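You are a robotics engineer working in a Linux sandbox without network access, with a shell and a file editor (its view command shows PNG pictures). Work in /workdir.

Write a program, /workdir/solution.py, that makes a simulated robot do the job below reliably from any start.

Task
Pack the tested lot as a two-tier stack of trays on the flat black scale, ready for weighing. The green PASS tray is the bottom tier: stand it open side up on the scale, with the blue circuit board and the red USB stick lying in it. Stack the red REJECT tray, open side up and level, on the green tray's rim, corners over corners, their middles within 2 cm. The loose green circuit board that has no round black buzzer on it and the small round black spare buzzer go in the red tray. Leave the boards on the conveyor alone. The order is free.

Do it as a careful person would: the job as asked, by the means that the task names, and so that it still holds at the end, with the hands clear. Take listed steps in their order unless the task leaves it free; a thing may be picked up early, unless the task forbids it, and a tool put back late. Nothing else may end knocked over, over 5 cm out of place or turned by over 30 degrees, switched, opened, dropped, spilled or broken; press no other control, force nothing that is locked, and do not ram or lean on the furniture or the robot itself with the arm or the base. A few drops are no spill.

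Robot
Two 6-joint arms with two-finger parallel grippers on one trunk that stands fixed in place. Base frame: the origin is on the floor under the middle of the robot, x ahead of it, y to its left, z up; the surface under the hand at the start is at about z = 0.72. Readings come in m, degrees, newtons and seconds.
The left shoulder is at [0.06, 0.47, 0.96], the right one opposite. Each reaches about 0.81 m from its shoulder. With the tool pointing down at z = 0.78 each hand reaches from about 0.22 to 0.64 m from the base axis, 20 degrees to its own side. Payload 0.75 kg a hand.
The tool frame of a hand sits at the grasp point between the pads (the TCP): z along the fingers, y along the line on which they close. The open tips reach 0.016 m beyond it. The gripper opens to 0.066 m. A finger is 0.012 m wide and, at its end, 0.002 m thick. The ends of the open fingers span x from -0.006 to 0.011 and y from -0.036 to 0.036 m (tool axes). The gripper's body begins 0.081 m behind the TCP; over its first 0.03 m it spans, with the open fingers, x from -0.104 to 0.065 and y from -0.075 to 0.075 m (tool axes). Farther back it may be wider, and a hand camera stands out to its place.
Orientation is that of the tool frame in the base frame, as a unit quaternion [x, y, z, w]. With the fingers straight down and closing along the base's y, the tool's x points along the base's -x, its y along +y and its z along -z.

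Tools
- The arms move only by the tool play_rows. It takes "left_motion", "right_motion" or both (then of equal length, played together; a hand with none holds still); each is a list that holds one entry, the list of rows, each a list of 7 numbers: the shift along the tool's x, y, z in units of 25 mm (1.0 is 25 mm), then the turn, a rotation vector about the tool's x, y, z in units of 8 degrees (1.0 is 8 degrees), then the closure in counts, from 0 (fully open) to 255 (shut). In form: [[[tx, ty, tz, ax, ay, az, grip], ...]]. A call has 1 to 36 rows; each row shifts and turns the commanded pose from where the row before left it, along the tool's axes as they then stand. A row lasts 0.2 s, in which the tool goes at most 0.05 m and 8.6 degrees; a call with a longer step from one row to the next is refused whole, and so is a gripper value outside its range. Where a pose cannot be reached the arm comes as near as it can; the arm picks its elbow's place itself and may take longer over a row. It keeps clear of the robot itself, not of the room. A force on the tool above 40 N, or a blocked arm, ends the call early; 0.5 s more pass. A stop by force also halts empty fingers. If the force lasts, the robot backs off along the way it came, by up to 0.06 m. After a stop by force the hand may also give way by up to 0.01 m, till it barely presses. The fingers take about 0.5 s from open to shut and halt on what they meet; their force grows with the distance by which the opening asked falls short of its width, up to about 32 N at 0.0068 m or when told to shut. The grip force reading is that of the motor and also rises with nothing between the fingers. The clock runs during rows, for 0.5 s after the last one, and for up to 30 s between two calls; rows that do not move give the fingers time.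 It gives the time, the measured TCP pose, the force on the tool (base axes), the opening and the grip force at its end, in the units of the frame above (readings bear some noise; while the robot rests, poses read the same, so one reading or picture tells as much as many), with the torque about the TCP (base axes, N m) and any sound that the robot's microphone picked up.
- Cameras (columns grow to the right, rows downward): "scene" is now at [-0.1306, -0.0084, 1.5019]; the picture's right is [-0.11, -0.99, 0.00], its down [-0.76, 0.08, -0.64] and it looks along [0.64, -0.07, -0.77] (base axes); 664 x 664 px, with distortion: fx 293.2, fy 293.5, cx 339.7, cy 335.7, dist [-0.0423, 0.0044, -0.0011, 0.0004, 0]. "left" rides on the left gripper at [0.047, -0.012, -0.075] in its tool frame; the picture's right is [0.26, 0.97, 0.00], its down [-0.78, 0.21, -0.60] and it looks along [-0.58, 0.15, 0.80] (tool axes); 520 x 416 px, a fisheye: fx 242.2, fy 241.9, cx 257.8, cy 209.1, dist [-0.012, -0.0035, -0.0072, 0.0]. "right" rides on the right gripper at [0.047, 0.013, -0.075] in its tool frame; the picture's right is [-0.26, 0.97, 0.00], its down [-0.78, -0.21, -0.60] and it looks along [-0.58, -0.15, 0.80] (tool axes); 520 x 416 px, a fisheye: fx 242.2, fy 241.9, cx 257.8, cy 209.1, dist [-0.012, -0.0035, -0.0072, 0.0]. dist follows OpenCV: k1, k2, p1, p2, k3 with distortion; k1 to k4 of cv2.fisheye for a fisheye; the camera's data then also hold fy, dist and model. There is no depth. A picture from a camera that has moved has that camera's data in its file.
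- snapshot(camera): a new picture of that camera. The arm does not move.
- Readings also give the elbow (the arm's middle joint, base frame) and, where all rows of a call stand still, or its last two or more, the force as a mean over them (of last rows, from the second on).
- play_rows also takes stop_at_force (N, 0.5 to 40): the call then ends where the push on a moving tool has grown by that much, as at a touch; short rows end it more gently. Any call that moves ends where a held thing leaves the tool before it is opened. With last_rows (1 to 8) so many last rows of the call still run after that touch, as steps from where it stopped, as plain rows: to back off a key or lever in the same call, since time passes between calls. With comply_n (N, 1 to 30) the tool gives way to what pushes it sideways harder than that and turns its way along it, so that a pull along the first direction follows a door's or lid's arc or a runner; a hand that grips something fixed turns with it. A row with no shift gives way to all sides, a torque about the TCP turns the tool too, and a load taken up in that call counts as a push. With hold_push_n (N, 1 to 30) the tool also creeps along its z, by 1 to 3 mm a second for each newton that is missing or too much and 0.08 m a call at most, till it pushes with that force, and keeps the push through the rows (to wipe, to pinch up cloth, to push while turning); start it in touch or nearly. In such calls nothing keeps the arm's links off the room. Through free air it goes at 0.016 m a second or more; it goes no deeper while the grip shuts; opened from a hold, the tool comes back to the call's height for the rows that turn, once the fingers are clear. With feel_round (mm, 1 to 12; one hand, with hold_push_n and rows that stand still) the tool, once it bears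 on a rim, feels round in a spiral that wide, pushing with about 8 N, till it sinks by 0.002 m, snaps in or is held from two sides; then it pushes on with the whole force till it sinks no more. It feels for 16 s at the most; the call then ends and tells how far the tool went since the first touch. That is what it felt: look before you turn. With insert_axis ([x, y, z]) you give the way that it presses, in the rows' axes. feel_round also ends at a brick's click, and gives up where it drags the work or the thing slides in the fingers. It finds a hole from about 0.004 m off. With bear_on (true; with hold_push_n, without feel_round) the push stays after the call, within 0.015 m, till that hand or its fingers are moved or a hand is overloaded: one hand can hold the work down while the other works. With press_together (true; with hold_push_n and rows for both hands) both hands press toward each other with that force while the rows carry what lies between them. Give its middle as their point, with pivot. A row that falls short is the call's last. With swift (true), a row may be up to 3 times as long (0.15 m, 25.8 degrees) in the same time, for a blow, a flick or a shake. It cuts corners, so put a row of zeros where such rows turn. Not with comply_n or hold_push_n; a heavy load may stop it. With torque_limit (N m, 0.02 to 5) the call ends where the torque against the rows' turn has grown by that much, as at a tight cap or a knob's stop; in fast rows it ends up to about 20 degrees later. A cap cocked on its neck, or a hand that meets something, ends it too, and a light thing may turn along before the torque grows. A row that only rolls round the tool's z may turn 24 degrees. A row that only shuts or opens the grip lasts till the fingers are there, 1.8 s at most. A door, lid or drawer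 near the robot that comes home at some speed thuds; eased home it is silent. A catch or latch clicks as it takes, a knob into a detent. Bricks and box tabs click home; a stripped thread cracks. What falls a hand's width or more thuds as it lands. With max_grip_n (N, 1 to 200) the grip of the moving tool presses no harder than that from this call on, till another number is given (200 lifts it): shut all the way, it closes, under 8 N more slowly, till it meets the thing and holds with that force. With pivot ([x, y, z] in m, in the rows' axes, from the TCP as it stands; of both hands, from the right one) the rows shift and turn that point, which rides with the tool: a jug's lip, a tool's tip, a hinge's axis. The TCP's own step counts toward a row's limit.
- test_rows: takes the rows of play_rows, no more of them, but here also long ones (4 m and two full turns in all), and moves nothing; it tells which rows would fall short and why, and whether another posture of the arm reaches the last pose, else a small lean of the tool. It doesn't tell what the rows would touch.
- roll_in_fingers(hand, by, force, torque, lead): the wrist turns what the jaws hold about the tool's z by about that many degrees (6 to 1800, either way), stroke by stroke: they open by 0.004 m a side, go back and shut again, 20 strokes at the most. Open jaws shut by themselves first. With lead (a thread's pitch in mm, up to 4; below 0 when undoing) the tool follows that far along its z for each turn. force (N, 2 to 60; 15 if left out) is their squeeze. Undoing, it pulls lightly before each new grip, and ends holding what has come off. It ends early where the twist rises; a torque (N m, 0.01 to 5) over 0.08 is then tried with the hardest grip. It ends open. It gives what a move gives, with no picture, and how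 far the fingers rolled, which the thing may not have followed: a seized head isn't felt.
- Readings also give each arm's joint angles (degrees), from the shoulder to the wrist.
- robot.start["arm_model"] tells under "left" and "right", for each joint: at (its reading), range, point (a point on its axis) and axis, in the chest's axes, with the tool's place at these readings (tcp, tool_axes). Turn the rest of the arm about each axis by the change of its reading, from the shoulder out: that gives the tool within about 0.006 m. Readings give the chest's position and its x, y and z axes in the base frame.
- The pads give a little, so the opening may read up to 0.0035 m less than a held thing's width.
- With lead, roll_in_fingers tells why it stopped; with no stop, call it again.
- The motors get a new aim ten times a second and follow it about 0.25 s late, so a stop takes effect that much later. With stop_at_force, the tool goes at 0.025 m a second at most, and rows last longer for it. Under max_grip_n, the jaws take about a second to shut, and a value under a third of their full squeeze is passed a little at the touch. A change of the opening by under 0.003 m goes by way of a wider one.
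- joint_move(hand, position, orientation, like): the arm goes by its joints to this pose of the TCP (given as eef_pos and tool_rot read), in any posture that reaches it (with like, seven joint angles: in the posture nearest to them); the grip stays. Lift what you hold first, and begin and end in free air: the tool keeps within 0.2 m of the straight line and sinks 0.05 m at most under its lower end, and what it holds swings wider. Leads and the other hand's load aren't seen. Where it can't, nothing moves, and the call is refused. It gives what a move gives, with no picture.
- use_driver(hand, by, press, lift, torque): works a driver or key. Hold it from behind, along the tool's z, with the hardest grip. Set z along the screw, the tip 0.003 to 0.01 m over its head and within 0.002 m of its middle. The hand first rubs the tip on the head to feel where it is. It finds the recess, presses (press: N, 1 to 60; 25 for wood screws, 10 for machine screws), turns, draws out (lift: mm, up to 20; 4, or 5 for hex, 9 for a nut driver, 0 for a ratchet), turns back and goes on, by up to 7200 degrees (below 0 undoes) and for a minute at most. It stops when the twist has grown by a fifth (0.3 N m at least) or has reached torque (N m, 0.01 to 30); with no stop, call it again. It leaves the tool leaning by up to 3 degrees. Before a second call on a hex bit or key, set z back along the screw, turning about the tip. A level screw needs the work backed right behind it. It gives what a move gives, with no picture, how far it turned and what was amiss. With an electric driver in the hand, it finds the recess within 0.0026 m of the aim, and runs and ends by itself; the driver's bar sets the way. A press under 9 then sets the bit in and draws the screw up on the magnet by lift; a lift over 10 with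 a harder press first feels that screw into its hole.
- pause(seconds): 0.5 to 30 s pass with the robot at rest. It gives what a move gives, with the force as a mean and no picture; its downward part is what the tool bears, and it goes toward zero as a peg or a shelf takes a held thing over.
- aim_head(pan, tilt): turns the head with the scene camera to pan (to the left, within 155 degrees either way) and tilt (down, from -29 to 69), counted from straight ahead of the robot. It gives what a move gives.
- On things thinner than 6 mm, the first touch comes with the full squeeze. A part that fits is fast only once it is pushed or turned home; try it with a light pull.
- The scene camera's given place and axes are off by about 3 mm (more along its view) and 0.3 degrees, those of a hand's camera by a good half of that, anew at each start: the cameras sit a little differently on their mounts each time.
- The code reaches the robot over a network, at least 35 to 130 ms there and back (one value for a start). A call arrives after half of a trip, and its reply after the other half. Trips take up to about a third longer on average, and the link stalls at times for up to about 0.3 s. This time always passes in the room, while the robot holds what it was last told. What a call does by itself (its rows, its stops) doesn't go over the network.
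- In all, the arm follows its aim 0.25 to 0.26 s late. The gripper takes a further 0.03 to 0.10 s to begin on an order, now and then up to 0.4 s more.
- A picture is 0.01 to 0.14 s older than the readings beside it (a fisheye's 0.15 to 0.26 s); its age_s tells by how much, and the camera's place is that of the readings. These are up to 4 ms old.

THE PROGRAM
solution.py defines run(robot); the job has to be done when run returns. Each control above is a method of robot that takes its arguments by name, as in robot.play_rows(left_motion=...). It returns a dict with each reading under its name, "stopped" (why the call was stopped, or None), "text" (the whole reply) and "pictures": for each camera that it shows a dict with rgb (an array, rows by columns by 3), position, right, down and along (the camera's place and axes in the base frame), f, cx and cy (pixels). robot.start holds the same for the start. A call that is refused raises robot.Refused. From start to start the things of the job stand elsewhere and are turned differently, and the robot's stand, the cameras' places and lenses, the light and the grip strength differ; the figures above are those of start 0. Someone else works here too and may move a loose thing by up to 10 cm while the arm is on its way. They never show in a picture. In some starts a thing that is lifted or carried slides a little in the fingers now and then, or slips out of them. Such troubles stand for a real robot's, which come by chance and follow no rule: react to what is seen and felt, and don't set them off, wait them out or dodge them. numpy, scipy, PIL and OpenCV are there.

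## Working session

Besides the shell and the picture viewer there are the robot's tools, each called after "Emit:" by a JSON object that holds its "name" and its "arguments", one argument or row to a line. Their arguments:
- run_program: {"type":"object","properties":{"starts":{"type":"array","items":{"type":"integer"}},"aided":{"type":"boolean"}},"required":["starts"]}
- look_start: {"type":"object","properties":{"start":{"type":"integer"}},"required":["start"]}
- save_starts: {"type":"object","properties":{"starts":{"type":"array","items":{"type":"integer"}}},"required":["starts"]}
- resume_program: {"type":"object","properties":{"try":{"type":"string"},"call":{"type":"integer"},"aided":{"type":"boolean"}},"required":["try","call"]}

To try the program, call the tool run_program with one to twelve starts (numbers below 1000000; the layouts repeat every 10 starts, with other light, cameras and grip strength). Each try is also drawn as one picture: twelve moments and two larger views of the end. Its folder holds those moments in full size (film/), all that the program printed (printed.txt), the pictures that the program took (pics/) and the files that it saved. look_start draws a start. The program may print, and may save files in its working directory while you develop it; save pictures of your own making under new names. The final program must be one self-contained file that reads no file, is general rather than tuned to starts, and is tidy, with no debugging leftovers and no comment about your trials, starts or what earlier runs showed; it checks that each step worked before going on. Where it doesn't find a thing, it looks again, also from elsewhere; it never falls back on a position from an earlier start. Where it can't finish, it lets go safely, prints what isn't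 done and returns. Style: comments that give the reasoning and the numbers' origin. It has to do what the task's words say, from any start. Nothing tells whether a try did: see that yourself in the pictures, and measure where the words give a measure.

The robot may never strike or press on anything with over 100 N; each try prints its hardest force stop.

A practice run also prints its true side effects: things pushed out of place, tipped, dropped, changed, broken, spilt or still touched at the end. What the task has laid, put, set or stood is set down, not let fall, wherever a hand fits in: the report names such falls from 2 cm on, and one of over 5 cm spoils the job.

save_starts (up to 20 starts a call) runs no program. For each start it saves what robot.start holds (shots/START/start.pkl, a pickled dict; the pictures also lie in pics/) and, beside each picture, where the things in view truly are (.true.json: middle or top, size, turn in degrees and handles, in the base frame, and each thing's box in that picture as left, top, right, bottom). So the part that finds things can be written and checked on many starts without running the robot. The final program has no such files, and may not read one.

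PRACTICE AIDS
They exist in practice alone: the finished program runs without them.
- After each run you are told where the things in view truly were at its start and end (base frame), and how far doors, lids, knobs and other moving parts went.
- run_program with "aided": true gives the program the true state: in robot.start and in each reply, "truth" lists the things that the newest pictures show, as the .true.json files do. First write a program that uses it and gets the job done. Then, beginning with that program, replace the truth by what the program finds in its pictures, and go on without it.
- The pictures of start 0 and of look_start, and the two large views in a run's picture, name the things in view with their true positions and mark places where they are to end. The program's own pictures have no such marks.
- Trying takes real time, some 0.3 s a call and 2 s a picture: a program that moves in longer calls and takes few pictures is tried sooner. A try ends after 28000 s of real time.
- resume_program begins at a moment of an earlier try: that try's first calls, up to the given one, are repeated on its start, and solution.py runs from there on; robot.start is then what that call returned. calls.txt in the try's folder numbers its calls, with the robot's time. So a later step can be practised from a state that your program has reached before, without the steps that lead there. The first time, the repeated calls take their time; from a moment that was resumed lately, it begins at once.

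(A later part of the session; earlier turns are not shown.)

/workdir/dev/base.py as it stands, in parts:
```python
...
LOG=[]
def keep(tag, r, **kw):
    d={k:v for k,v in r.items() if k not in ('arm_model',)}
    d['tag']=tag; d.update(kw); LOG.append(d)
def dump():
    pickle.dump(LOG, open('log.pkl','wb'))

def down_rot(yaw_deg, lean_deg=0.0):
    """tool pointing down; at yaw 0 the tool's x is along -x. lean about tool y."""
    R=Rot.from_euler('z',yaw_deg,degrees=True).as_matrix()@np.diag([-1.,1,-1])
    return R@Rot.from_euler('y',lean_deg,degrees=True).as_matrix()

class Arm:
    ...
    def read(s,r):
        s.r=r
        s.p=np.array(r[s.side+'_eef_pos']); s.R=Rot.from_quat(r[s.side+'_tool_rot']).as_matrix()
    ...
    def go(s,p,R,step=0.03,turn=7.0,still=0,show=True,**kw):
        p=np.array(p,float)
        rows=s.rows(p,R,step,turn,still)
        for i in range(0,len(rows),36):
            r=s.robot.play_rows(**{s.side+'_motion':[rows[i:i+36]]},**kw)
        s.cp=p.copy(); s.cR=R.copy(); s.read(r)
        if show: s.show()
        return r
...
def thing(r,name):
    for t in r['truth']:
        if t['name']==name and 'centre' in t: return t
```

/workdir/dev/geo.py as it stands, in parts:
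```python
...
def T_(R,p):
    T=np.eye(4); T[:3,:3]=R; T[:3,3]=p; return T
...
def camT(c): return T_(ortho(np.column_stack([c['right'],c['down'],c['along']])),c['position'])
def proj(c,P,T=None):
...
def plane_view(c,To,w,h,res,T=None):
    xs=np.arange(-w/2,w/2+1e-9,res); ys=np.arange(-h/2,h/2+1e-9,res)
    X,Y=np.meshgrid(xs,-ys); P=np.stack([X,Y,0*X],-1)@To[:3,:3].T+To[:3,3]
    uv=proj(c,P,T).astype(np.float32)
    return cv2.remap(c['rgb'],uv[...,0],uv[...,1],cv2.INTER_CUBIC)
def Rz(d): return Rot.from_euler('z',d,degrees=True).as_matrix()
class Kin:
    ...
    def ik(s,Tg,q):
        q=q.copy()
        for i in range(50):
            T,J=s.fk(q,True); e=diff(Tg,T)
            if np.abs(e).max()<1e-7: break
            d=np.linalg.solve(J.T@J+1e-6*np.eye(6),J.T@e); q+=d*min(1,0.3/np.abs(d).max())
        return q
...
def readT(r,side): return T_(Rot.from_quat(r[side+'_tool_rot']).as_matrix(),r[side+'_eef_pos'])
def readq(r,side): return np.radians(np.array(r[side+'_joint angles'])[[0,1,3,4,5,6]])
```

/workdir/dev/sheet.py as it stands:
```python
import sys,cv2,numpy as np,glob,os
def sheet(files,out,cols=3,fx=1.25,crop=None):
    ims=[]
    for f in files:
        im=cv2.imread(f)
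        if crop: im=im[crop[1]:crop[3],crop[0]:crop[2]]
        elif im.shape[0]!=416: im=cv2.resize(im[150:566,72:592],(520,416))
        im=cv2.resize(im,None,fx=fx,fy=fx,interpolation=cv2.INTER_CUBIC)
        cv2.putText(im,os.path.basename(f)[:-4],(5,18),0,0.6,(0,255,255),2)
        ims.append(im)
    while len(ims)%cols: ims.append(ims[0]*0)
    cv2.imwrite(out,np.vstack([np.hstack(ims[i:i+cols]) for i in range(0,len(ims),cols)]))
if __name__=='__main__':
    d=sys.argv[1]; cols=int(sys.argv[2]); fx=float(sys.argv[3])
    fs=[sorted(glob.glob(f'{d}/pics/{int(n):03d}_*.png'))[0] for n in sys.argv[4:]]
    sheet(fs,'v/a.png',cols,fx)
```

Emit:
{"name": "run_program", "arguments": {
  "starts": [7],
  "aided": true
}}

```text
start 7: the program ran to its end; ended at 91 s after 172 calls; force stops 0; side effects: none; picture: runs/003_start7/film.png
truly, at the start (base frame, m): pass tray middle [0.363, 0.213, 0.737], turned -174.0 degrees; kitchen scale pan top [0.378, -0.116, 0.738], turned -90.0 degrees; circuit board middle [0.468, 0.099, 0.727], turned 90.0 degrees; pass tray top [0.363, 0.213, 0.723], turned -174.0 degrees; usb stick middle [0.514, -0.249, 0.724], turned -29.0 degrees; reject tray middle [0.346, -0.367, 0.737], turned -90.0 degrees; circuit board without a buzzer middle [0.368, 0.357, 0.726], turned 174.0 degrees; reject tray top [0.346, -0.367, 0.723], turned -90.0 degrees; spare buzzer middle [0.462, -0.26, 0.725], turned 29.0 degrees; kitchen scale middle [0.36, -0.116, 0.729], turned -90.0 degrees; kitchen scale tare button middle [0.274, -0.171, 0.739], slid to -0.0 (shut 0.0, open 0.002); black stop button middle [0.55, 0.28, 0.779], slid to -0.0 (shut 0.0, open 0.005); green start button middle [0.55, 0.34, 0.779], slid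 to -0.0 (shut 0.0, open 0.005); number five board carrier middle [0.58, -0.066, 0.733], turned 0.0 degrees; red emergency stop middle [0.645, 0.285, 0.799], slid to 0.0 (shut 0.0, open 0.008); station selector middle [0.55, 0.405, 0.784], turned to 60.0 degrees (shut 0.0, open 120.0)
truly, at the end (base frame, m): pass tray middle [0.363, 0.213, 0.737], turned -174.0 degrees; kitchen scale pan top [0.378, -0.116, 0.738], turned -90.0 degrees; circuit board middle [0.468, 0.099, 0.727], turned 90.0 degrees; pass tray top [0.363, 0.213, 0.723], turned -174.0 degrees; usb stick middle [0.514, -0.249, 0.724], turned -29.0 degrees; reject tray middle [0.346, -0.367, 0.737], turned -90.0 degrees; circuit board without a buzzer middle [0.368, 0.357, 0.726], turned 174.0 degrees; reject tray top [0.346, -0.367, 0.723], turned -90.0 degrees; spare buzzer middle [0.462, -0.26, 0.725], turned 29.0 degrees; black stop button middle [0.55, 0.28, 0.779], slid to -0.0 (shut 0.0, open 0.005); kitchen scale middle [0.36, -0.116, 0.729], turned -90.0 degrees; number five board carrier middle [0.58, -0.066, 0.733], turned 0.0 degrees; kitchen scale tare button middle [0.274, -0.171, 0.739], slid to -0.0 (shut 0.0, open 0.002); green start button middle [0.55, 0.34, 0.779], slid to -0.0 (shut 0.0, open 0.005); red emergency stop middle [0.645, 0.285, 0.799], slid to 0.0 (shut 0.0, open 0.008); left fibre loop middle [0.739, 0.161, 0.83]
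truly, parts that move: kitchen scale tare button slides from 0 (shut) to 2 (open) mm: -0 at the start, -0 to -0 on the way, -0 at the end; black stop button slides from 0 (shut) to 5 (open) mm: -0 at the start, -0 to -0 on the way, -0 at the end; green start button slides from 0 (shut) to 5 (open) mm: -0 at the start, -0 to -0 on the way, -0 at the end; red emergency stop slides from 0 (shut) to 8 (open) mm: 0 at the start, 0 to 0 on the way, 0 at the end; station selector turns from 0 (shut) to 120 (open) degrees: 60 at the start, 60 to 60 on the way, 60 at the end
t: 1.4
left_eef_pos: [0.4642, 0.1012, 0.8631]
left_tool_rot: [0.0, 1.0, 0.005, -0.005]
left_force: [-19.0, 17.6, -1.3]
left_wrist_torque: [-0.21, -0.26, 0.06]
left_finger_gap: 0.066
left_finger_force: 0.0
left_joint angles: [42.4, 46.0, 0.0, 56.2, 0.0, 78.8, 42.4]
left_elbow: [0.2487, 0.2963, 1.1253]
right_eef_pos: [0.3887, -0.1532, 0.935]
right_tool_rot: [0.0, 1.0, -0.005, -0.004]
right_force: [2.7, 2.2, 0.9]
right_wrist_torque: [-0.08, 0.2, 0.01]
right_finger_gap: 0.066
right_finger_force: 0.0
right_joint angles: [44.0, 22.5, 0.0, 82.9, 0.0, 75.4, 43.9]
right_elbow: [0.1811, -0.3521, 1.2127]
chest position: [0.0001, -0.0, 0.96]
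chest axes: [[1.0, 0.0, 0.0], [0.0, 1.0, 0.0], [0.0, 0.0, 1.0]]
head pan, tilt: [-3.0, 48.1]
left t 1.4 cmd [0.468 0.099 0.87 ] err mm [-3.8  2.2 -6.9] rot err [0.6 0.6 0. ] F [-19.0, 17.6, -1.3] gap 0.066 0.0 q [42.4, 46.0, 0.0, 56.2, 0.0, 78.8, 42.4] stop None pics []
left t 2.9 cmd [0.468 0.099 0.87 ] err mm [-3.4  1.9 -7.2] rot err [0.6 0.6 0. ] F [-18.5, 14.9, -0.4] gap 0.066 0.1 q [42.4, 46.2, 0.0, 55.8, 0.0, 78.9, 42.3] stop None pics []
left t 4.1 cmd [0.468 0.099 0.785] err mm [-1.   0.5 -1.8] rot err [0.5 0.3 0. ] F [4.1, -3.5, 5.3] gap 0.066 0.0 q [42.3, 52.4, 0.0, 59.7, 0.0, 68.4, 42.2] stop None pics []
left t 90.9 cmd [0.468 0.099 0.8  ] err mm [ -8.1   7.3 -29.6] rot err [ 2.2  2.5 -0.1] F [-1.4, 1.6, -6.2] gap 0.066 0.0 q [42.3, 53.7, 0.0, 59.8, 0.0, 69.8, 42.1] stop None pics []
```

```bash
cd /workdir/dev; cat > a2.py <<'E'
from geo import *
np.set_printoptions(precision=2,suppress=True,linewidth=190)
log=pickle.load(open('../runs/003_start7/log.pkl','rb')); st=log[0]
K=Kin(st['arm_model']['left'])
M=np.linalg.inv(readT(st,'left'))@camT(st['pictures']['left'])
q0=None
for r in log[1:]:
    T=camT(r['pictures']['left'])@np.linalg.inv(M); q=K.ik(T,readq(r,'left'))
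    if q0 is None: q0=log[8]['qc']
    j=int(r['tag'][1])
    print(r['tag'],'%5.1f'%np.degrees(r['qc']-q0)[j],'read',np.degrees(readq(r,'left')-q0),'cam',np.degrees(q-q0),r['left_force'],r['left_wrist_torque'])
E
python3 a2.py
```

```text
j0   0.3 read [ 0.12  0.46 -0.17 -0.03  0.27  0.08] cam [ 0.11  0.46 -0.07 -0.    0.17 -0.01] [-3.1, 3.9, 5.0] [0.03, 0.03, -0.06]
j0   0.6 read [ 0.52  0.56 -0.17 -0.03  0.17  0.08] cam [ 0.46  0.51 -0.03 -0.02  0.03  0.01] [2.7, -2.0, 3.9] [0.28, 0.24, 0.0]
j0   0.9 read [ 0.82  0.56 -0.17 -0.03  0.17  0.08] cam [ 0.79  0.54 -0.05 -0.03  0.04  0.08] [-3.2, 3.1, 5.1] [0.1, 0.09, -0.02]
j0   1.2 read [ 1.12  0.56 -0.07 -0.03  0.07 -0.02] cam [ 1.09  0.56  0.03 -0.01 -0.07 -0.04] [1.3, -0.5, 4.5] [0.18, 0.14, -0.02]
j0   0.9 read [ 1.02  0.56  0.23 -0.03 -0.13 -0.02] cam [ 1.    0.61  0.24 -0.03 -0.21 -0.04] [-0.3, -1.3, 2.0] [0.01, 0.02, -0.06]
j0   0.6 read [ 0.72  0.66  0.23 -0.03 -0.13 -0.02] cam [ 0.66  0.58  0.37 -0.01 -0.27 -0.06] [-3.9, 3.7, 2.9] [-0.05, -0.11, 0.0]
j0   0.3 read [ 0.42  0.66  0.23 -0.03 -0.03 -0.02] cam [ 0.43  0.64  0.26 -0.02 -0.09 -0.11] [-10.1, 8.8, 4.2] [-0.07, -0.14, -0.01]
j0   0.0 read [ 0.12  0.66  0.23 -0.03 -0.03 -0.12] cam [ 0.11  0.6   0.34 -0.01 -0.1  -0.12] [-10.0, 7.5, 1.6] [-0.23, -0.28, -0.01]
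j0  -0.3 read [-0.28  0.66  0.13 -0.03  0.27 -0.12] cam [-0.27  0.63  0.29 -0.02  0.2  -0.13] [-17.6, 15.3, 2.7] [-0.23, -0.25, -0.03]
j0  -0.6 read [-0.48  0.66  0.13 -0.03  0.27 -0.22] cam [-0.52  0.67  0.21 -0.01  0.22 -0.23] [-1.8, 1.2, 4.3] [0.23, 0.17, -0.02]
j0  -0.9 read [-0.68  0.66  0.13 -0.23  0.27 -0.12] cam [-0.73  0.61  0.33 -0.17  0.16 -0.12] [-7.2, 6.0, 2.8] [0.0, 0.14, 0.03]
j0  -0.6 read [-0.58  0.66  0.13 -0.23  0.27  0.18] cam [-0.65  0.67  0.27 -0.18  0.16  0.19] [1.5, -0.9, 2.7] [0.11, 0.35, -0.01]
j0  -0.3 read [-0.58  0.76  0.23 -0.23 -0.13 -0.02] cam [-0.57  0.74  0.16 -0.18 -0.2  -0.02] [7.5, -6.6, 2.7] [0.28, 0.2, -0.01]
j0   0.0 read [-0.28  0.76  0.23 -0.23  0.07 -0.02] cam [-0.26  0.72  0.25 -0.18 -0.05 -0.03] [-7.3, 6.2, 2.2] [-0.22, -0.26, 0.0]
j1  -0.5 read [-0.18  0.76  0.03 -0.23  0.27 -0.02] cam [-0.15  0.73  0.15 -0.18  0.23 -0.01] [-10.1, 9.0, 1.1] [0.07, 0.02, -0.04]
j1  -1.0 read [-0.08  0.76  0.03 -0.13  0.07 -0.02] cam [-0.11  0.73  0.13 -0.11  0.01 -0.01] [2.1, -2.1, -1.6] [0.06, -0.06, -0.07]
j1  -1.5 read [-0.08  0.76  0.03 -0.13  0.17 -0.02] cam [-0.1   0.7   0.16 -0.06  0.03 -0.01] [3.1, -1.7, -3.6] [-0.17, -0.31, -0.05]
j1  -2.0 read [-0.08  0.66  0.03  0.07  0.07 -0.02] cam [-0.09  0.71  0.07  0.08  0.09  0.01] [5.8, -6.2, -5.7] [0.03, -0.1, 0.0]
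j1  -1.5 read [-0.08  0.66  0.03  0.07  0.07 -0.02] cam [-0.08  0.69  0.08  0.06  0.07  0.01] [11.4, -9.8, -2.9] [0.14, 0.31, 0.01]
j1  -1.0 read [-0.08  0.66  0.03 -0.03  0.07  0.08] cam [-0.07  0.64  0.19 -0.03 -0.04  0.04] [-4.4, 4.3, -1.7] [-0.3, -0.16, 0.03]
j1  -0.5 read [-0.08  0.66  0.03 -0.03  0.07  0.08] cam [-0.05  0.62  0.2  -0.03 -0.04  0.05] [-4.4, 3.9, 1.0] [0.05, -0.08, -0.01]
j1   0.0 read [-0.08  0.76 -0.07 -0.03  0.37  0.08] cam [-0.07  0.65  0.12 -0.03  0.23  0.02] [-18.0, 16.1, 2.2] [-0.18, -0.25, -0.01]
j1   0.5 read [-0.08  0.96 -0.07 -0.03  0.07  0.08] cam [-0.08  0.92 -0.01 -0.04  0.03  0.01] [-2.1, 1.0, 4.2] [0.25, 0.21, 0.0]
j1   1.0 read [-0.08  1.56 -0.07 -0.03  0.17  0.08] cam [-0.06  1.59 -0.07 -0.04  0.11  0.04] [-10.4, 8.2, 3.1] [-0.1, -0.07, 0.04]
j1   1.5 read [-0.08  2.16 -0.07 -0.03  0.27  0.08] cam [-0.08  2.09  0.05 -0.01  0.19  0.  ] [-11.1, 11.4, 3.9] [-0.21, -0.14, 0.01]
j1   1.0 read [-0.08  2.16 -0.07 -0.03  0.07  0.08] cam [-0.07  2.14  0.04 -0.01 -0.    0.01] [0.7, 0.5, 1.5] [0.1, -0.01, -0.07]
j1   0.5 read [-0.08  2.16 -0.27 -0.03  0.47  0.08] cam [-0.07  2.15 -0.15  0.03  0.27 -0.01] [2.1, -3.1, 0.3] [0.26, 0.13, -0.02]
j1   0.0 read [-0.08  2.16 -0.27  0.07  0.27 -0.02] cam [-0.06  2.14 -0.09  0.06  0.11 -0.  ] [-1.0, 1.5, -4.0] [-0.15, -0.27, -0.06]
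j2  -0.5 read [-0.08  2.16 -0.67  0.07  0.47 -0.02] cam [-0.07  2.13 -0.5   0.06  0.29 -0.03] [-10.2, 8.7, -2.3] [-0.32, -0.19, 0.03]
j2  -1.0 read [-0.08  2.16 -0.87 -0.03 -0.03 -0.02] cam [-0.07  2.13 -0.74  0.04 -0.21 -0.01] [10.0, -10.1, -2.6] [0.21, 0.28, 0.02]
j2  -1.5 read [-0.08  2.16 -1.47 -0.03  0.47 -0.02] cam [-0.06  2.13 -1.4   0.03  0.34 -0.01] [-11.1, 8.4, -2.9] [-0.26, -0.22, 0.02]
j2  -2.0 read [-0.08  2.16 -1.57 -0.03 -0.13 -0.02] cam [-0.05  2.15 -1.55  0.03 -0.16  0.01] [1.4, -2.0, -3.4] [0.04, 0.05, 0.02]
j2  -1.5 read [-0.08  2.16 -1.57  0.07 -0.13 -0.02] cam [-0.06  2.13 -1.56  0.08 -0.15 -0.01] [2.0, -2.5, -2.6] [-0.04, -0.21, 0.01]
j2  -1.0 read [-0.08  2.06 -0.97 -0.03 -0.23 -0.02] cam [-0.05  2.06 -0.88 -0.06 -0.32 -0.  ] [9.1, -9.0, -3.8] [-0.21, -0.04, 0.03]
j2  -0.5 read [-0.08  2.06 -0.67 -0.03 -0.13 -0.02] cam [-0.07  2.1  -0.67 -0.06 -0.14 -0.03] [14.3, -13.0, -3.1] [-0.11, -0.24, 0.01]
j2   0.0 read [-0.08  2.06 -0.07 -0.03 -0.13 -0.02] cam [-0.07  2.03  0.05 -0.06 -0.17 -0.03] [14.5, -12.9, -2.7] [0.17, 0.09, -0.01]
j2   0.5 read [-0.08  2.06  0.13 -0.03 -0.03 -0.02] cam [-0.08  2.    0.32 -0.03 -0.13 -0.06] [11.1, -10.6, -2.9] [-0.16, -0.33, 0.02]
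j2   1.0 read [-0.08  2.06  0.73 -0.03 -0.03 -0.02] cam [-0.1   1.98  0.9  -0.02 -0.12 -0.08] [13.9, -12.3, -1.7] [0.18, 0.08, -0.02]
j2   1.5 read [-0.08  1.96  1.03 -0.03  0.07 -0.02] cam [-0.1   1.98  1.19 -0.03 -0.01 -0.05] [12.7, -12.0, -3.1] [0.09, -0.01, 0.01]
j2   1.0 read [-0.08  1.96  0.93 -0.03  0.37 -0.02] cam [-0.09  2.03  0.96  0.03  0.33 -0.06] [-10.9, 8.6, -2.2] [-0.14, -0.35, 0.0]
j2   0.5 read [-0.08  1.96  0.43 -0.03  0.57 -0.02] cam [-0.06  1.95  0.51 -0.01  0.47 -0.05] [0.8, 0.1, -0.6] [0.09, 0.26, 0.02]
j2   0.0 read [-0.08  1.96  0.03  0.07  0.27 -0.02] cam [-0.07  2.01 -0.01  0.1   0.26 -0.1 ] [-10.0, 9.8, -1.4] [-0.23, -0.14, 0.04]
j3   0.6 read [ 0.02  1.96 -0.07  0.17  0.27 -0.02] cam [-0.04  2.01 -0.07  0.15  0.27 -0.09] [0.0, 0.3, -2.1] [0.12, 0.0, -0.02]
j3   1.2 read [ 0.02  1.96 -0.07  1.07  0.07 -0.02] cam [-0.04  2.02 -0.06  1.09  0.02 -0.03] [5.0, -4.4, -2.1] [-0.16, -0.38, -0.05]
j3   1.8 read [ 0.02  1.96 -0.07  1.87  0.17 -0.02] cam [-0.05  1.99 -0.06  1.85  0.15 -0.07] [5.4, -5.5, -2.3] [0.04, 0.11, 0.03]
j3   2.4 read [ 0.02  1.96 -0.07  1.87  0.17 -0.02] cam [-0.05  1.96 -0.02  1.89  0.13 -0.09] [7.9, -5.7, -2.0] [0.22, 0.0, -0.03]
j3   1.8 read [ 0.02  1.96  0.03  1.87  0.17 -0.02] cam [-0.05  1.95 -0.01  1.89  0.11 -0.09] [5.4, -4.9, -1.7] [0.26, 0.13, -0.01]
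j3   1.2 read [ 0.02  1.96  0.03  1.37 -0.03 -0.02] cam [-0.02  1.92  0.1   1.41 -0.03 -0.06] [1.6, -1.6, -2.8] [-0.26, -0.13, 0.04]
j3   0.6 read [0.02 1.86 0.03 0.67 0.17 0.08] cam [-0.03  1.93  0.06  0.74  0.07  0.01] [7.9, -6.2, -2.4] [0.08, 0.29, 0.0]
j3   0.0 read [ 0.02  1.86  0.03  0.17  0.07 -0.12] cam [-0.04  1.85  0.18  0.22 -0.05 -0.15] [6.3, -6.4, -3.2] [0.0, 0.17, 0.08]
j3  -0.6 read [ 0.02  1.86  0.13 -0.53 -0.03 -0.02] cam [-0.04  1.76  0.33 -0.51 -0.18 -0.03] [7.9, -6.8, -2.1] [0.16, 0.3, 0.04]
j3  -1.2 read [ 0.02  1.86  0.13 -0.93 -0.23 -0.02] cam [-0.02  1.86  0.24 -0.87 -0.33 -0.03] [4.6, -5.8, -1.7] [-0.21, -0.21, 0.05]
j3  -1.8 read [ 0.02  1.86  0.23 -1.73 -0.23 -0.02] cam [-0.04  1.84  0.21 -1.73 -0.26 -0.05] [8.7, -7.1, -2.8] [-0.27, -0.11, 0.05]
j3  -1.2 read [ 0.02  1.86  0.13 -1.33  0.07 -0.12] cam [-0.04  1.84  0.24 -1.29 -0.05 -0.18] [-0.7, 1.4, -2.4] [-0.1, -0.31, -0.01]
j3  -0.6 read [ 0.02  1.86  0.13 -0.43  0.07 -0.02] cam [-0.05  1.81  0.24 -0.44 -0.02 -0.07] [1.1, -1.3, -2.3] [-0.02, -0.12, -0.01]
j3   0.0 read [ 0.02  1.76  0.13 -0.43  0.07 -0.02] cam [-0.05  1.79  0.26 -0.37 -0.04 -0.07] [7.6, -6.5, -1.1] [0.31, 0.17, -0.04]
j4   0.6 read [ 0.02  1.76  0.13 -0.13  0.67 -0.12] cam [-0.02  1.76  0.27 -0.07  0.56 -0.12] [-7.9, 8.1, -1.8] [-0.27, -0.18, 0.04]
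j4   1.2 read [ 0.02  1.76  0.13 -0.13  1.37 -0.12] cam [-0.01  1.81  0.18 -0.06  1.23 -0.13] [-9.3, 8.8, -1.7] [-0.14, -0.3, -0.01]
j4   1.8 read [ 0.02  1.76  0.03 -0.03  1.87 -0.12] cam [-0.02  1.81  0.11 -0.04  1.76 -0.16] [-7.3, 5.8, -1.7] [-0.11, -0.3, 0.0]
j4   2.4 read [ 0.02  1.76  0.03 -0.03  2.17 -0.12] cam [-0.04  1.81  0.05 -0.05  2.15 -0.15] [-1.1, 0.5, -2.0] [-0.17, -0.32, 0.01]
j4   1.8 read [ 0.02  1.76  0.03 -0.03  2.17 -0.12] cam [-0.04  1.79  0.07 -0.01  2.1  -0.17] [5.6, -4.6, -0.9] [0.33, 0.22, -0.01]
j4   1.2 read [ 0.02  1.76  0.03 -0.03  1.67 -0.12] cam [-0.05  1.7   0.2  -0.02  1.51 -0.18] [-1.7, 2.0, 0.5] [0.13, 0.32, 0.05]
j4   0.6 read [ 0.02  1.76  0.03 -0.03  1.47 -0.12] cam [-0.03  1.74  0.07 -0.06  1.26 -0.17] [-7.3, 6.8, -0.1] [0.12, 0.32, 0.04]
j4   0.0 read [ 0.02  1.76 -0.07  0.07  0.77 -0.22] cam [-0.04  1.71  0.07  0.07  0.66 -0.28] [-5.3, 5.1, -0.6] [0.29, 0.19, -0.01]
j4  -0.6 read [ 0.02  1.76 -0.07  0.07 -0.53 -0.22] cam [-0.04  1.72  0.04  0.07 -0.57 -0.27] [11.5, -10.9, -1.0] [0.19, 0.3, 0.02]
j4  -1.2 read [ 0.02  1.76 -0.07 -0.03 -0.93 -0.22] cam [-0.03  1.78 -0.1   0.03 -0.92 -0.27] [7.0, -5.3, 0.3] [0.17, 0.32, 0.0]
j4  -1.8 read [ 0.02  1.76  0.03 -0.03 -1.53 -0.22] cam [-0.03  1.66  0.15  0.   -1.65 -0.27] [6.8, -5.0, -0.4] [0.14, 0.34, -0.02]
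j4  -1.2 read [ 0.02  1.76  0.03 -0.03 -1.33 -0.22] cam [-0.03  1.72  0.04  0.02 -1.38 -0.28] [-2.3, 0.9, -1.9] [-0.15, -0.31, -0.02]
j4  -0.6 read [ 0.02  1.76  0.13 -0.13 -0.93 -0.22] cam [-0.04  1.68  0.2  -0.15 -0.99 -0.27] [7.1, -5.9, -2.6] [-0.28, -0.18, 0.0]
j4   0.0 read [ 0.02  1.66  0.13 -0.13 -0.23  0.08] cam [-0.02  1.68  0.19 -0.14 -0.29  0.01] [1.4, -1.2, -2.5] [-0.12, -0.3, -0.01]
j5   0.6 read [ 0.02  1.66  0.13 -0.13  0.07  0.58] cam [-0.04  1.66  0.22 -0.09 -0.01  0.52] [7.8, -5.9, -1.5] [0.34, 0.18, -0.08]
j5   1.2 read [ 0.02  1.66  0.13 -0.03 -0.13  0.88] cam [-0.04  1.69  0.22 -0.03 -0.23  0.78] [8.6, -6.9, -2.6] [0.19, 0.08, -0.08]
j5   1.8 read [ 0.02  1.66  0.13 -0.13 -0.13  1.98] cam [ 0.    1.63  0.29 -0.11 -0.27  1.96] [0.1, 1.8, -2.2] [-0.23, -0.13, 0.04]
j5   2.4 read [ 0.02  1.66  0.13 -0.23 -0.13  2.48] cam [ 0.02  1.66  0.26 -0.17 -0.24  2.49] [-0.1, 1.6, -2.4] [-0.26, -0.13, 0.02]
j5   1.8 read [ 0.02  1.66  0.13 -0.23  0.27  2.08] cam [ 0.03  1.67  0.19 -0.16  0.15  2.02] [2.3, -2.9, -0.9] [0.29, 0.11, 0.03]
j5   1.2 read [ 0.02  1.66  0.13 -0.13 -0.03  1.58] cam [ 0.01  1.65  0.21 -0.09 -0.09  1.53] [5.6, -5.4, -0.9] [0.31, 0.19, -0.03]
j5   0.6 read [ 0.02  1.66  0.23 -0.23 -0.33  0.98] cam [-0.01  1.63  0.37 -0.16 -0.49  0.9 ] [12.8, -11.0, -1.3] [0.27, 0.21, 0.0]
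j5   0.0 read [ 0.02  1.66  0.23 -0.13  0.07 -0.02] cam [ 0.01  1.63  0.31 -0.09 -0.07 -0.05] [5.2, -5.1, -0.6] [0.27, 0.18, -0.03]
j5  -0.6 read [ 0.02  1.66  0.23 -0.03 -0.03 -0.52] cam [ 0.01  1.64  0.3  -0.06 -0.14 -0.54] [5.6, -5.6, -1.6] [0.32, 0.17, -0.02]
j5  -1.2 read [ 0.02  1.66  0.23 -0.13 -0.03 -0.72] cam [ 0.02  1.62  0.31 -0.16 -0.14 -0.71] [7.2, -7.5, -1.9] [-0.1, 0.03, 0.07]
j5  -1.8 read [ 0.02  1.66  0.33 -0.13 -0.33 -1.62] cam [-0.    1.57  0.47 -0.13 -0.4  -1.68] [14.2, -12.4, -1.7] [0.31, 0.15, 0.0]
j5  -1.2 read [ 0.02  1.56  0.33 -0.13  0.17 -1.42] cam [-0.    1.6   0.39 -0.11  0.14 -1.5 ] [-9.8, 8.8, -1.6] [-0.16, -0.32, -0.07]
j5  -0.6 read [ 0.02  1.56  0.33 -0.03  0.17 -0.72] cam [ 0.03  1.54  0.49 -0.03  0.02 -0.76] [-9.6, 9.3, -0.1] [0.18, 0.02, -0.11]
j5   0.0 read [ 0.02  1.56  0.23 -0.03  0.17 -0.52] cam [ 0.03  1.55  0.4   0.03  0.04 -0.56] [-11.6, 8.8, -0.1] [0.18, 0.01, -0.09]
```

```bash
cd /workdir/dev; cat > a3.py <<'E'
from geo import *
np.set_printoptions(precision=2,suppress=True,linewidth=190)
log=pickle.load(open('../runs/003_start7/log.pkl','rb')); st=log[0]
o=[t for t in st['truth'] if t['name']=='circuit board'][0]
To=T_(Rz(o['yaw']),[o['centre'][0],o['centre'][1],0.7225])
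ref=None;acc=0
for r in log[1:]:
    im=plane_view(r['pictures']['left'],To,0.1,0.13,0.000125).astype(np.float32)
    g=im.mean(2); 
    if ref is None: ref=g; W=np.eye(3,dtype=np.float32)
    _,W=cv2.findTransformECC(cv2.GaussianBlur(ref,(0,0),12),cv2.GaussianBlur(g,(0,0),12),W,cv2.MOTION_HOMOGRAPHY,(3,30,1e-5),None,1)
    _,W=cv2.findTransformECC(ref,g,W,cv2.MOTION_HOMOGRAPHY,(3,30,1e-5),None,5)
    acc=acc+cv2.warpPerspective(im,W,g.shape[::-1],flags=cv2.INTER_LINEAR|cv2.WARP_INVERSE_MAP)
    if r is log[28]: break
acc/=28; acc=acc+1.2*(acc-cv2.GaussianBlur(acc,(0,0),4))
cv2.imwrite('../v/a.png',np.clip(acc,0,255).astype(np.uint8)[...,::-1])
E
python3 a3.py
```

```text
(no output)
```

View /workdir/v/a.png

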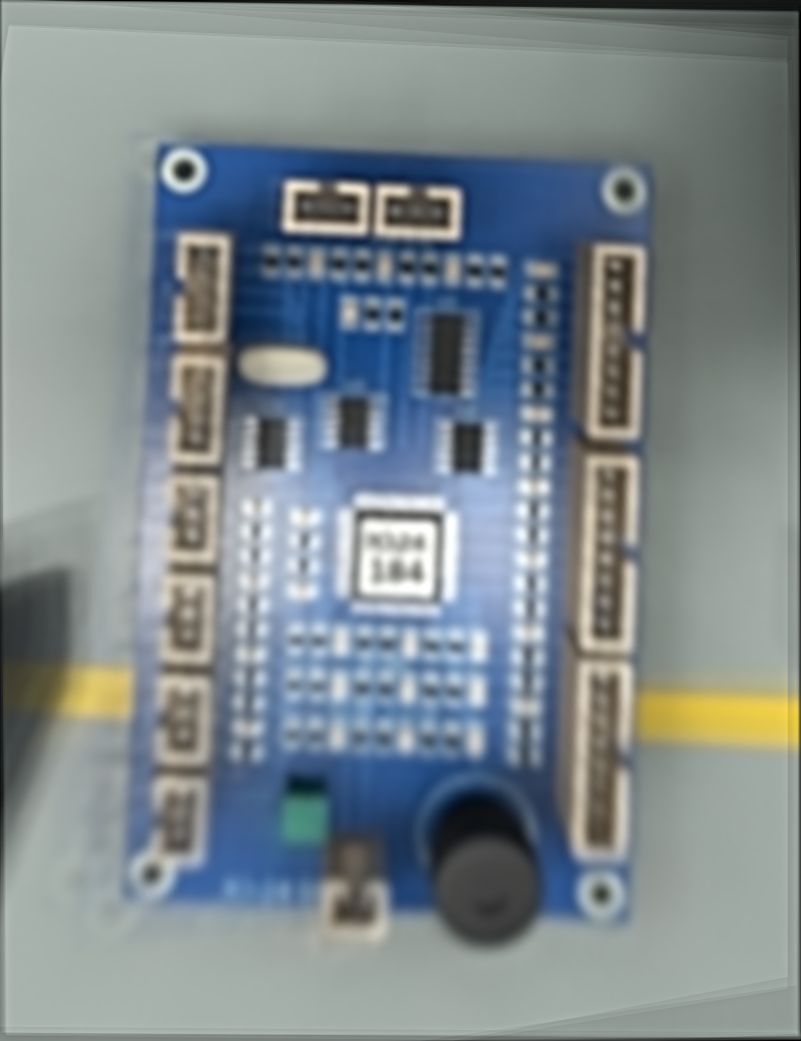

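```bash
cd /workdir; cat > dev/e3.py <<'E'
def run(robot):
    L=Arm(robot,'left'); st=robot.start; keep('start',st); LOG[0]['arm_model']=st['arm_model']
    def snap(tag):
        s=robot.snapshot(camera='left'); keep(tag,L.r,cp=L.cp,cR=L.cR,pictures=s['pictures'],truth=s['truth'])
        o=thing(s,'circuit board'); print('  snap',tag,o and (o['centre'],o['yaw'],o['tilt']))
    def sync(p,R):
        r=robot.joint_move(hand='left',position=list(p),orientation=list(Rot.from_matrix(R).as_quat())); L.cp=np.array(p); L.cR=R; L.read(r)
    def grip(g,**kw):
        L.grip=g; L.read(robot.play_rows(left_motion=[[[0]*6+[g]]],**kw)); print('  grip',g,L.r['left_finger_gap'],L.r['left_finger_force'],L.r['t'])
    def steps(xy,R,z0,z1,dz=0.003):
        out=[]
        for z in np.arange(z0,z1-1e-6,-dz):
            L.go([xy[0],xy[1],z],R,show=False); out.append('%.0f:%.1f/%.1f'%(z*1000,L.p[2]*1000,L.r['left_force'][2]))
        print(' '.join(out))
    try:
        b=thing(st,'circuit board'); c=np.array(b['centre']); yaw=(b['yaw']+180)%180-90
        R=down_rot(yaw); sync([c[0],c[1],0.87],R)
        grip(255)
        for name,dx,dy in [('table',0,-0.06),('centre',0,0),('off',0,0.012),('row',0,0.025)]:
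            xy=c[:2]+[dx,dy]
            L.go([xy[0],xy[1],0.82],R,show=False); L.go([xy[0],xy[1],0.765],R,show=False)
            print(name); steps(xy,R,0.759,0.729); snap(name)
            L.go([xy[0],xy[1],0.82],R,show=False)
        # stop at force
        xy=c[:2]+[0,-0.06]; L.go([xy[0],xy[1],0.82],R,show=False); L.go([xy[0],xy[1],0.765],R,show=False)
        r=L.go([xy[0],xy[1],0.72],R,step=0.003,stop_at_force=5); print(r['text'][:600], r['text'][-400:])
        r=robot.play_rows(left_motion=[[[0,0,-1,0,0,0,255]]*3]); print(r['left_eef_pos'],r['left_tool_rot'])
        sync([c[0],c[1]+0.025,0.84],R); grip(140)
        xy=c[:2]+[0,0.025]; L.go([xy[0],xy[1],0.765],R); steps(xy,R,0.759,0.741); snap('pre pinch')
        grip(255); snap('pinch'); r=L.go([xy[0],xy[1],0.79],R); snap('lift'); 
        r=L.go([xy[0],xy[1],0.745],R,step=0.01); grip(140); snap('down'); L.go([xy[0],xy[1],0.82],R); grip(0)
        o=thing(robot.snapshot(camera='left'),'circuit board'); xy=np.array(o['centre'][:2]); 
        L.go([xy[0],xy[1],0.765],R); snap('pre wide'); steps(xy,R,0.759,0.735); snap('wide')
        grip(255); snap('pinch'); r=L.go([xy[0],xy[1],0.79],R); snap('lift'); 
        r=L.go([xy[0],xy[1],0.74],R,step=0.01); grip(0); snap('down'); L.go([xy[0],xy[1],0.82],R)
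    finally:
        dump()
E
cat dev/geo.py dev/base.py dev/e3.py > solution.py
```

```text
(no output)
```

Emit:
{"name": "run_program", "arguments": {
  "starts": [7],
  "aided": true
}}

```text
start 7: the program ran to its end; ended at 84 s after 107 calls; force stops 0; side effects: none; picture: runs/004_start7/film.png
truly, at the start (base frame, m): pass tray middle [0.363, 0.213, 0.737], turned -174.0 degrees; kitchen scale pan top [0.378, -0.116, 0.738], turned -90.0 degrees; circuit board middle [0.468, 0.099, 0.727], turned 90.0 degrees; pass tray top [0.363, 0.213, 0.723], turned -174.0 degrees; usb stick middle [0.514, -0.249, 0.724], turned -29.0 degrees; reject tray middle [0.346, -0.367, 0.737], turned -90.0 degrees; circuit board without a buzzer middle [0.368, 0.357, 0.726], turned 174.0 degrees; reject tray top [0.346, -0.367, 0.723], turned -90.0 degrees; spare buzzer middle [0.462, -0.26, 0.725], turned 29.0 degrees; kitchen scale middle [0.36, -0.116, 0.729], turned -90.0 degrees; kitchen scale tare button middle [0.274, -0.171, 0.739], slid to -0.0 (shut 0.0, open 0.002); black stop button middle [0.55, 0.28, 0.779], slid to -0.0 (shut 0.0, open 0.005); green start button middle [0.55, 0.34, 0.779], slid to -0.0 (shut 0.0, open 0.005); number five board carrier middle [0.58, -0.066, 0.733], turned 0.0 degrees; red emergency stop middle [0.645, 0.285, 0.799], slid to 0.0 (shut 0.0, open 0.008); station selector middle [0.55, 0.405, 0.784], turned to 60.0 degrees (shut 0.0, open 120.0)
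truly, at the end (base frame, m): pass tray middle [0.363, 0.213, 0.737], turned -174.0 degrees; kitchen scale pan top [0.378, -0.116, 0.738], turned -90.0 degrees; circuit board middle [0.46, 0.104, 0.727], turned 89.0 degrees; pass tray top [0.363, 0.213, 0.723], turned -174.0 degrees; usb stick middle [0.514, -0.249, 0.724], turned -29.0 degrees; reject tray middle [0.346, -0.367, 0.737], turned -90.0 degrees; circuit board without a buzzer middle [0.368, 0.357, 0.726], turned 174.0 degrees; reject tray top [0.346, -0.367, 0.723], turned -90.0 degrees; spare buzzer middle [0.462, -0.26, 0.725], turned 29.0 degrees; black stop button middle [0.55, 0.28, 0.779], slid to -0.0 (shut 0.0, open 0.005); kitchen scale middle [0.36, -0.116, 0.729], turned -90.0 degrees; kitchen scale tare button middle [0.274, -0.171, 0.739], slid to -0.0 (shut 0.0, open 0.002); number five board carrier middle [0.58, -0.066, 0.733], turned 0.0 degrees; green start button middle [0.55, 0.34, 0.779], slid to -0.0 (shut 0.0, open 0.005); red emergency stop middle [0.645, 0.285, 0.799], slid to 0.0 (shut 0.0, open 0.008); left fibre loop middle [0.739, 0.161, 0.83]
truly, parts that move: kitchen scale tare button slides from 0 (shut) to 2 (open) mm: -0 at the start, -0 to -0 on the way, -0 at the end; black stop button slides from 0 (shut) to 5 (open) mm: -0 at the start, -0 to -0 on the way, -0 at the end; green start button slides from 0 (shut) to 5 (open) mm: -0 at the start, -0 to -0 on the way, -0 at the end; red emergency stop slides from 0 (shut) to 8 (open) mm: 0 at the start, 0 to 0 on the way, 0 at the end; station selector turns from 0 (shut) to 120 (open) degrees: 60 at the start, 60 to 60 on the way, 60 at the end
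0.0, 0.0, 1.0]]
head pan, tilt: [-3.0, 48.1]
stopped in row 5 (left hand): the force on the tool changed by as much as was asked; the commanded pose now lies on the row's line, as far along as the tool got
[0.4625, 0.0463, 0.8068] [0.001, 1.0, 0.015, -0.016]
  grip 140 0.0301 0.1 56.4
left t 57.6 cmd [0.468 0.124 0.765] err mm [-1.2  0.9 -2.9] rot err [0.2 0.2 0.2] F [3.4, -2.7, 3.8] gap 0.0301 0.1 q [40.3, 50.8, 0.0, 67.4, 0.0, 62.1, 40.5] stop None pics []
759:755.9/5.2 756:751.7/4.8 753:750.0/5.0 750:747.3/4.9 747:744.1/5.1 744:739.9/6.3 741:739.8/8.2
  snap pre pinch ([0.461, 0.104, 0.727], 91.0, 0)
  grip 255 0.0046 32.9 63.9
  snap pinch ([0.462, 0.102, 0.727], 93.0, 1)
left t 65.0 cmd [0.468 0.124 0.79 ] err mm [ -7.9   6.6 -27.2] rot err [1.7 1.9 0.1] F [15.5, -12.1, -7.5] gap 0.0046 33.0 q [40.3, 50.6, 0.0, 67.7, 0.0, 64.3, 40.4] stop None pics []
  snap lift ([0.455, 0.107, 0.749], 93.0, 2)
left t 66.6 cmd [0.468 0.124 0.745] err mm [-2.8  2.6 -3.3] rot err [0.3 0.3 0.1] F [-0.1, 0.6, 3.9] gap 0.0046 32.6 q [40.3, 52.8, 0.0, 67.8, 0.0, 60.1, 40.4] stop None pics []
  grip 140 0.0295 0.0 67.5
  snap down ([0.461, 0.103, 0.727], 93.0, 0)
left t 68.8 cmd [0.468 0.124 0.82 ] err mm [ -9.6   8.  -29.9] rot err [2.1 2.4 0.1] F [-1.2, 1.5, -7.8] gap 0.0295 0.1 q [40.3, 47.9, 0.0, 67.3, 0.0, 68.1, 40.4] stop None pics []
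  grip 0 0.0659 0.1 69.7
left t 70.8 cmd [0.461 0.103 0.765] err mm [-3.7  6.7 -6.6] rot err [1.  1.1 0. ] F [-15.9, 15.1, 3.6] gap 0.0659 0.1 q [42.2, 52.7, 0.0, 64.5, 0.0, 64.4, 42.2] stop None pics []
  snap pre wide ([0.461, 0.103, 0.727], 93.0, 0)
759:753.7/5.3 756:749.2/5.0 753:747.7/5.0 750:745.5/5.8 747:742.1/4.9 744:737.9/6.6 741:737.6/8.2 738:737.2/11.1 735:736.8/11.5
  snap wide ([0.464, 0.1, 0.728], 92.0, 4)
  grip 255 0.0567 33.0 79.2
  snap pinch ([0.465, 0.102, 0.728], 92.0, 4)
left t 80.2 cmd [0.461 0.103 0.79 ] err mm [ -7.9   6.6 -29.3] rot err [1.9 2.2 0. ] F [6.3, -6.1, -7.9] gap 0.0567 33.3 q [42.5, 52.8, 0.0, 63.6, 0.2, 66.5, 42.3] stop None pics []
  snap lift ([0.457, 0.109, 0.752], 92.0, 6)
left t 82.0 cmd [0.461 0.103 0.74 ] err mm [-2.   1.6 -2.6] rot err [0.3 0.5 0. ] F [-0.4, 0.2, 4.7] gap 0.0567 33.2 q [42.5, 55.2, 0.0, 63.8, 0.1, 61.6, 42.3] stop None pics []
  grip 0 0.0659 0.2 83.0
  snap down ([0.464, 0.1, 0.728], 90.0, 3)
left t 84.2 cmd [0.461 0.103 0.82 ] err mm [ -8.6   7.8 -31.3] rot err [ 2.2  2.6 -0.1] F [-2.0, 1.8, -7.8] gap 0.0659 0.1 q [42.4, 50.1, 0.0, 63.2, 0.1, 70.1, 42.2] stop None pics []
```

```bash
cd /workdir; head -24 runs/004_start7/printed.txt | cut -c1-260; ls runs/004_start7/pics/*.png | xargs -n1 basename | tr '\n' ' '; n=$(ls runs/004_start7/pics/*left.png | xargs -n1 basename | cut -c1-3 | sed -n '2p;3p;5p;7p;8p;12p'); python3 dev/sheet.py runs/004_start7 3 1.0 $n
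```

```text
  grip 255 0.0002 26.1 2.5
table
759:753.6/5.2 756:750.3/4.1 753:746.8/4.5 750:743.3/5.5 747:739.3/5.0 744:738.3/4.7 741:735.2/5.9 738:735.1/9.7 735:735.1/12.4 732:735.0/14.2 729:734.9/17.6
  snap table ([0.468, 0.099, 0.727], 90.0, 0)
centre
759:754.5/4.3 756:751.3/6.2 753:745.6/5.4 750:743.5/5.5 747:740.1/6.8 744:740.0/7.9 741:739.8/10.2 738:739.7/13.8 735:739.7/14.6 732:739.6/17.1 729:739.4/19.4
  snap centre ([0.474, 0.094, 0.727], 90.0, 0)
off
759:755.0/5.0 756:750.7/5.2 753:747.1/5.3 750:744.3/5.1 747:743.0/4.0 744:740.2/6.1 741:740.0/9.0 738:739.8/10.7 735:739.7/14.1 732:739.6/17.6 729:739.8/20.3
  snap off ([0.47, 0.097, 0.727], 90.0, 0)
row
759:755.8/5.7 756:752.9/5.4 753:748.9/4.7 750:747.4/7.6 747:747.3/9.6 744:747.3/13.1 741:747.2/16.1 738:747.0/19.6 735:747.1/21.4 732:747.1/23.2 729:747.3/26.5
  snap row ([0.469, 0.098, 0.727], 91.0, 0)
left t 52.9 cmd [0.468 0.039 0.72 ] err mm [-2.   4.  27.5] rot err [ 0.6  0.8 -0.1] F [17.5, -18.8, -2.6] gap 0.0002 25.5 q [46.4, 68.2, 0.0, 35.1, 0.2, 77.8, 46.2] stop stopped in row 5 (left hand): the force on the tool changed by as much as was asked; the 
t: 52.9
left_eef_pos: [0.466, 0.043, 0.7475]
left_tool_rot: [0.001, 1.0, 0.005, -0.007]
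left_force: [17.5, -18.8, -2.6]
left_wrist_torque: [0.26, 0.23, -0.01]
left_finger_gap: 0.0002
left_finger_force: 25.5
left_joint angles: [46.4, 68.2, 0.0, 35.1, 0.2, 77.8, 46.2]
left_elbow: [0.2659, 0.2539, 1.0165]
right_eef_pos: [0.3888, -0.1534, 0.9347]
000_left.png 000_right.png 000_scene.png 018_left.png 035_left.png 052_left.png 069_left.png 088_left.png 090_left.png 092_left.png 096_left.png 099_left.png 101_left.png 113_left.png 115_left.png 117_left.png 121_left.png 
```

View /workdir/v/a.png

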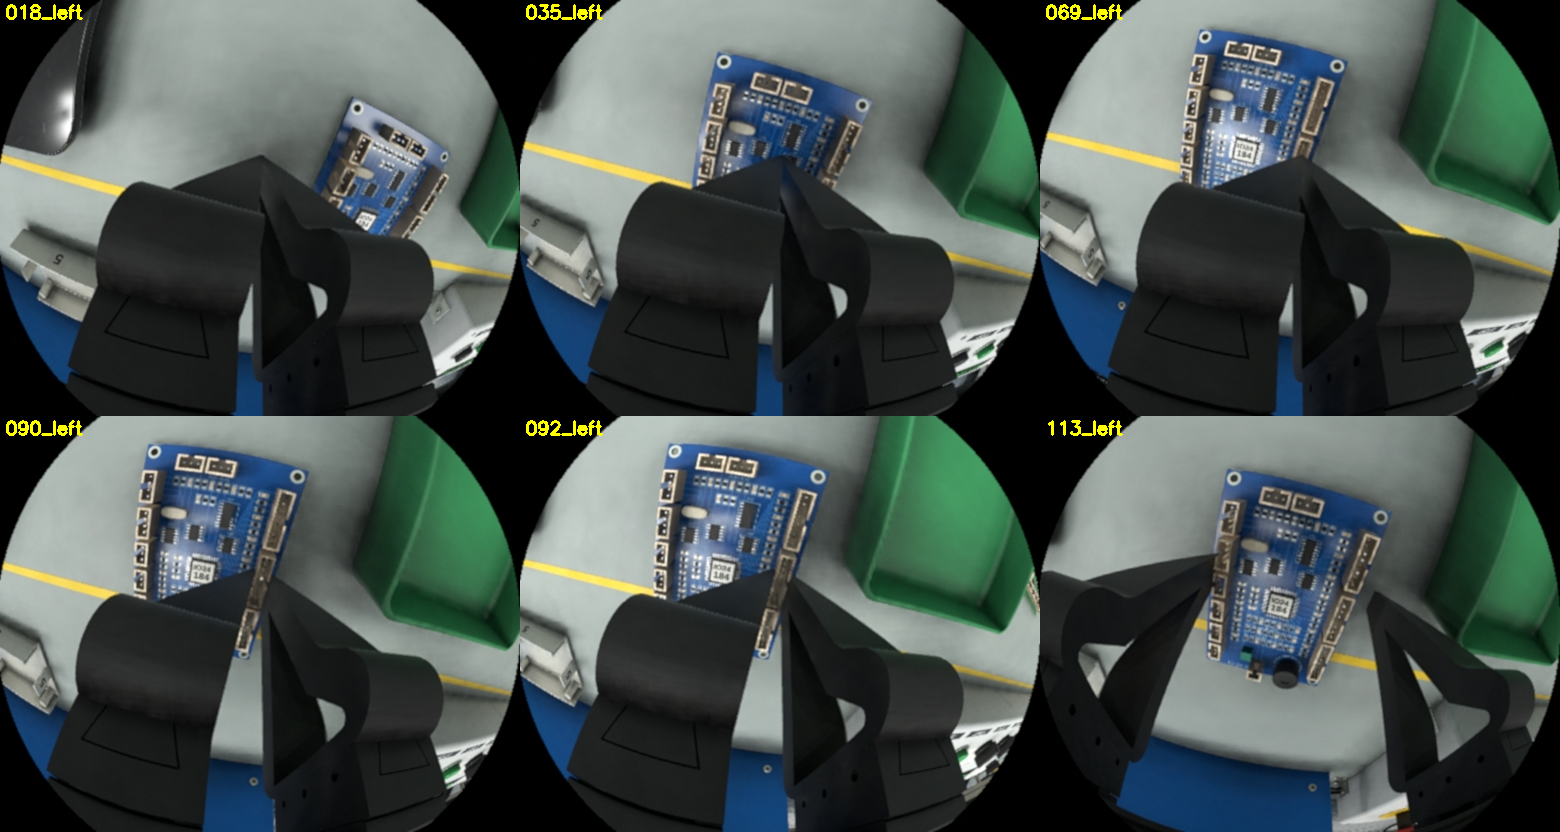

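```bash
cd /workdir
cd dev; cat > a4.py <<'E'
from geo import *
np.set_printoptions(precision=1,suppress=True,linewidth=190)
st=pickle.load(open('../shots/0/start.pkl','rb')); c=st['pictures']['left']
M=np.linalg.inv(readT(st,'left'))@camT(c); print(M[:3,3]*1000)
pairs={'tip+':((330,242),(608,311)),'tip-':((327,280),(593,343)),'apex':((297,303),(628,377)),'concave':((145,337),(768,447)),'ktop':((75,313),(830,455)),'kout':((40,400),(855,520)),'inner base':((178,618),(645,672)),'hole base':((165,592),(668,648)),'s1':((58,519),(804,608)),'s2':((104,579),(744,648)),'s3':((139,617),(694,675)),'backconcave':((95,285),(778,420))}
for k,(a,b) in pairs.items():
    a=(np.array(a)+.5)/1.8-.5;b=(np.array(b)+.5)/1.8-.5
    r=least_squares(lambda p:np.r_[proj(c,p*[1,-1,1],M)-a,proj(c,p,M)-b],[0,0.04,0.0]); print(k,r.x*1000,r.fun)
E
python3 a4.py
```

```text
[ 47.3 -13.1 -75.2]
tip+ [ 8.3 35.7 21.3] [-0.1  0.4  0.1 -0.4]
tip- [-1.  34.9 19.5] [-0.1  0.4  0.1 -0.4]
apex [ 4.  35.5 -2.2] [ 0. -0. -0.  0.]
concave [ 16.4  46.2 -36.4] [ 0.9 -3.9 -0.9  5.1]
ktop [ 23.7  50.2 -44.7] [ 0.7 -3.  -0.8  4.3]
kout [ 26.2  40.2 -59.4] [ 1.1 -2.5  0.4  4.3]
inner base [-26.6  43.1 -57. ] [-0.1  0.2 -0.  -0.3]
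hole base [-18.5  43.4 -55.2] [ 0.3 -0.8  0.1  1. ]
s1 [ 12.4  43.6 -62.7] [-0.   0.1 -0.  -0.1]
s2 [ -0.8  43.8 -62.6] [-0.1  0.2 -0.1 -0.2]
s3 [-13.6  43.8 -62.5] [-0.   0.1 -0.  -0.1]
backconcave [ 2.8 87.3 -5.7] [ 0.6 -3.1 -0.9  3.7]
```

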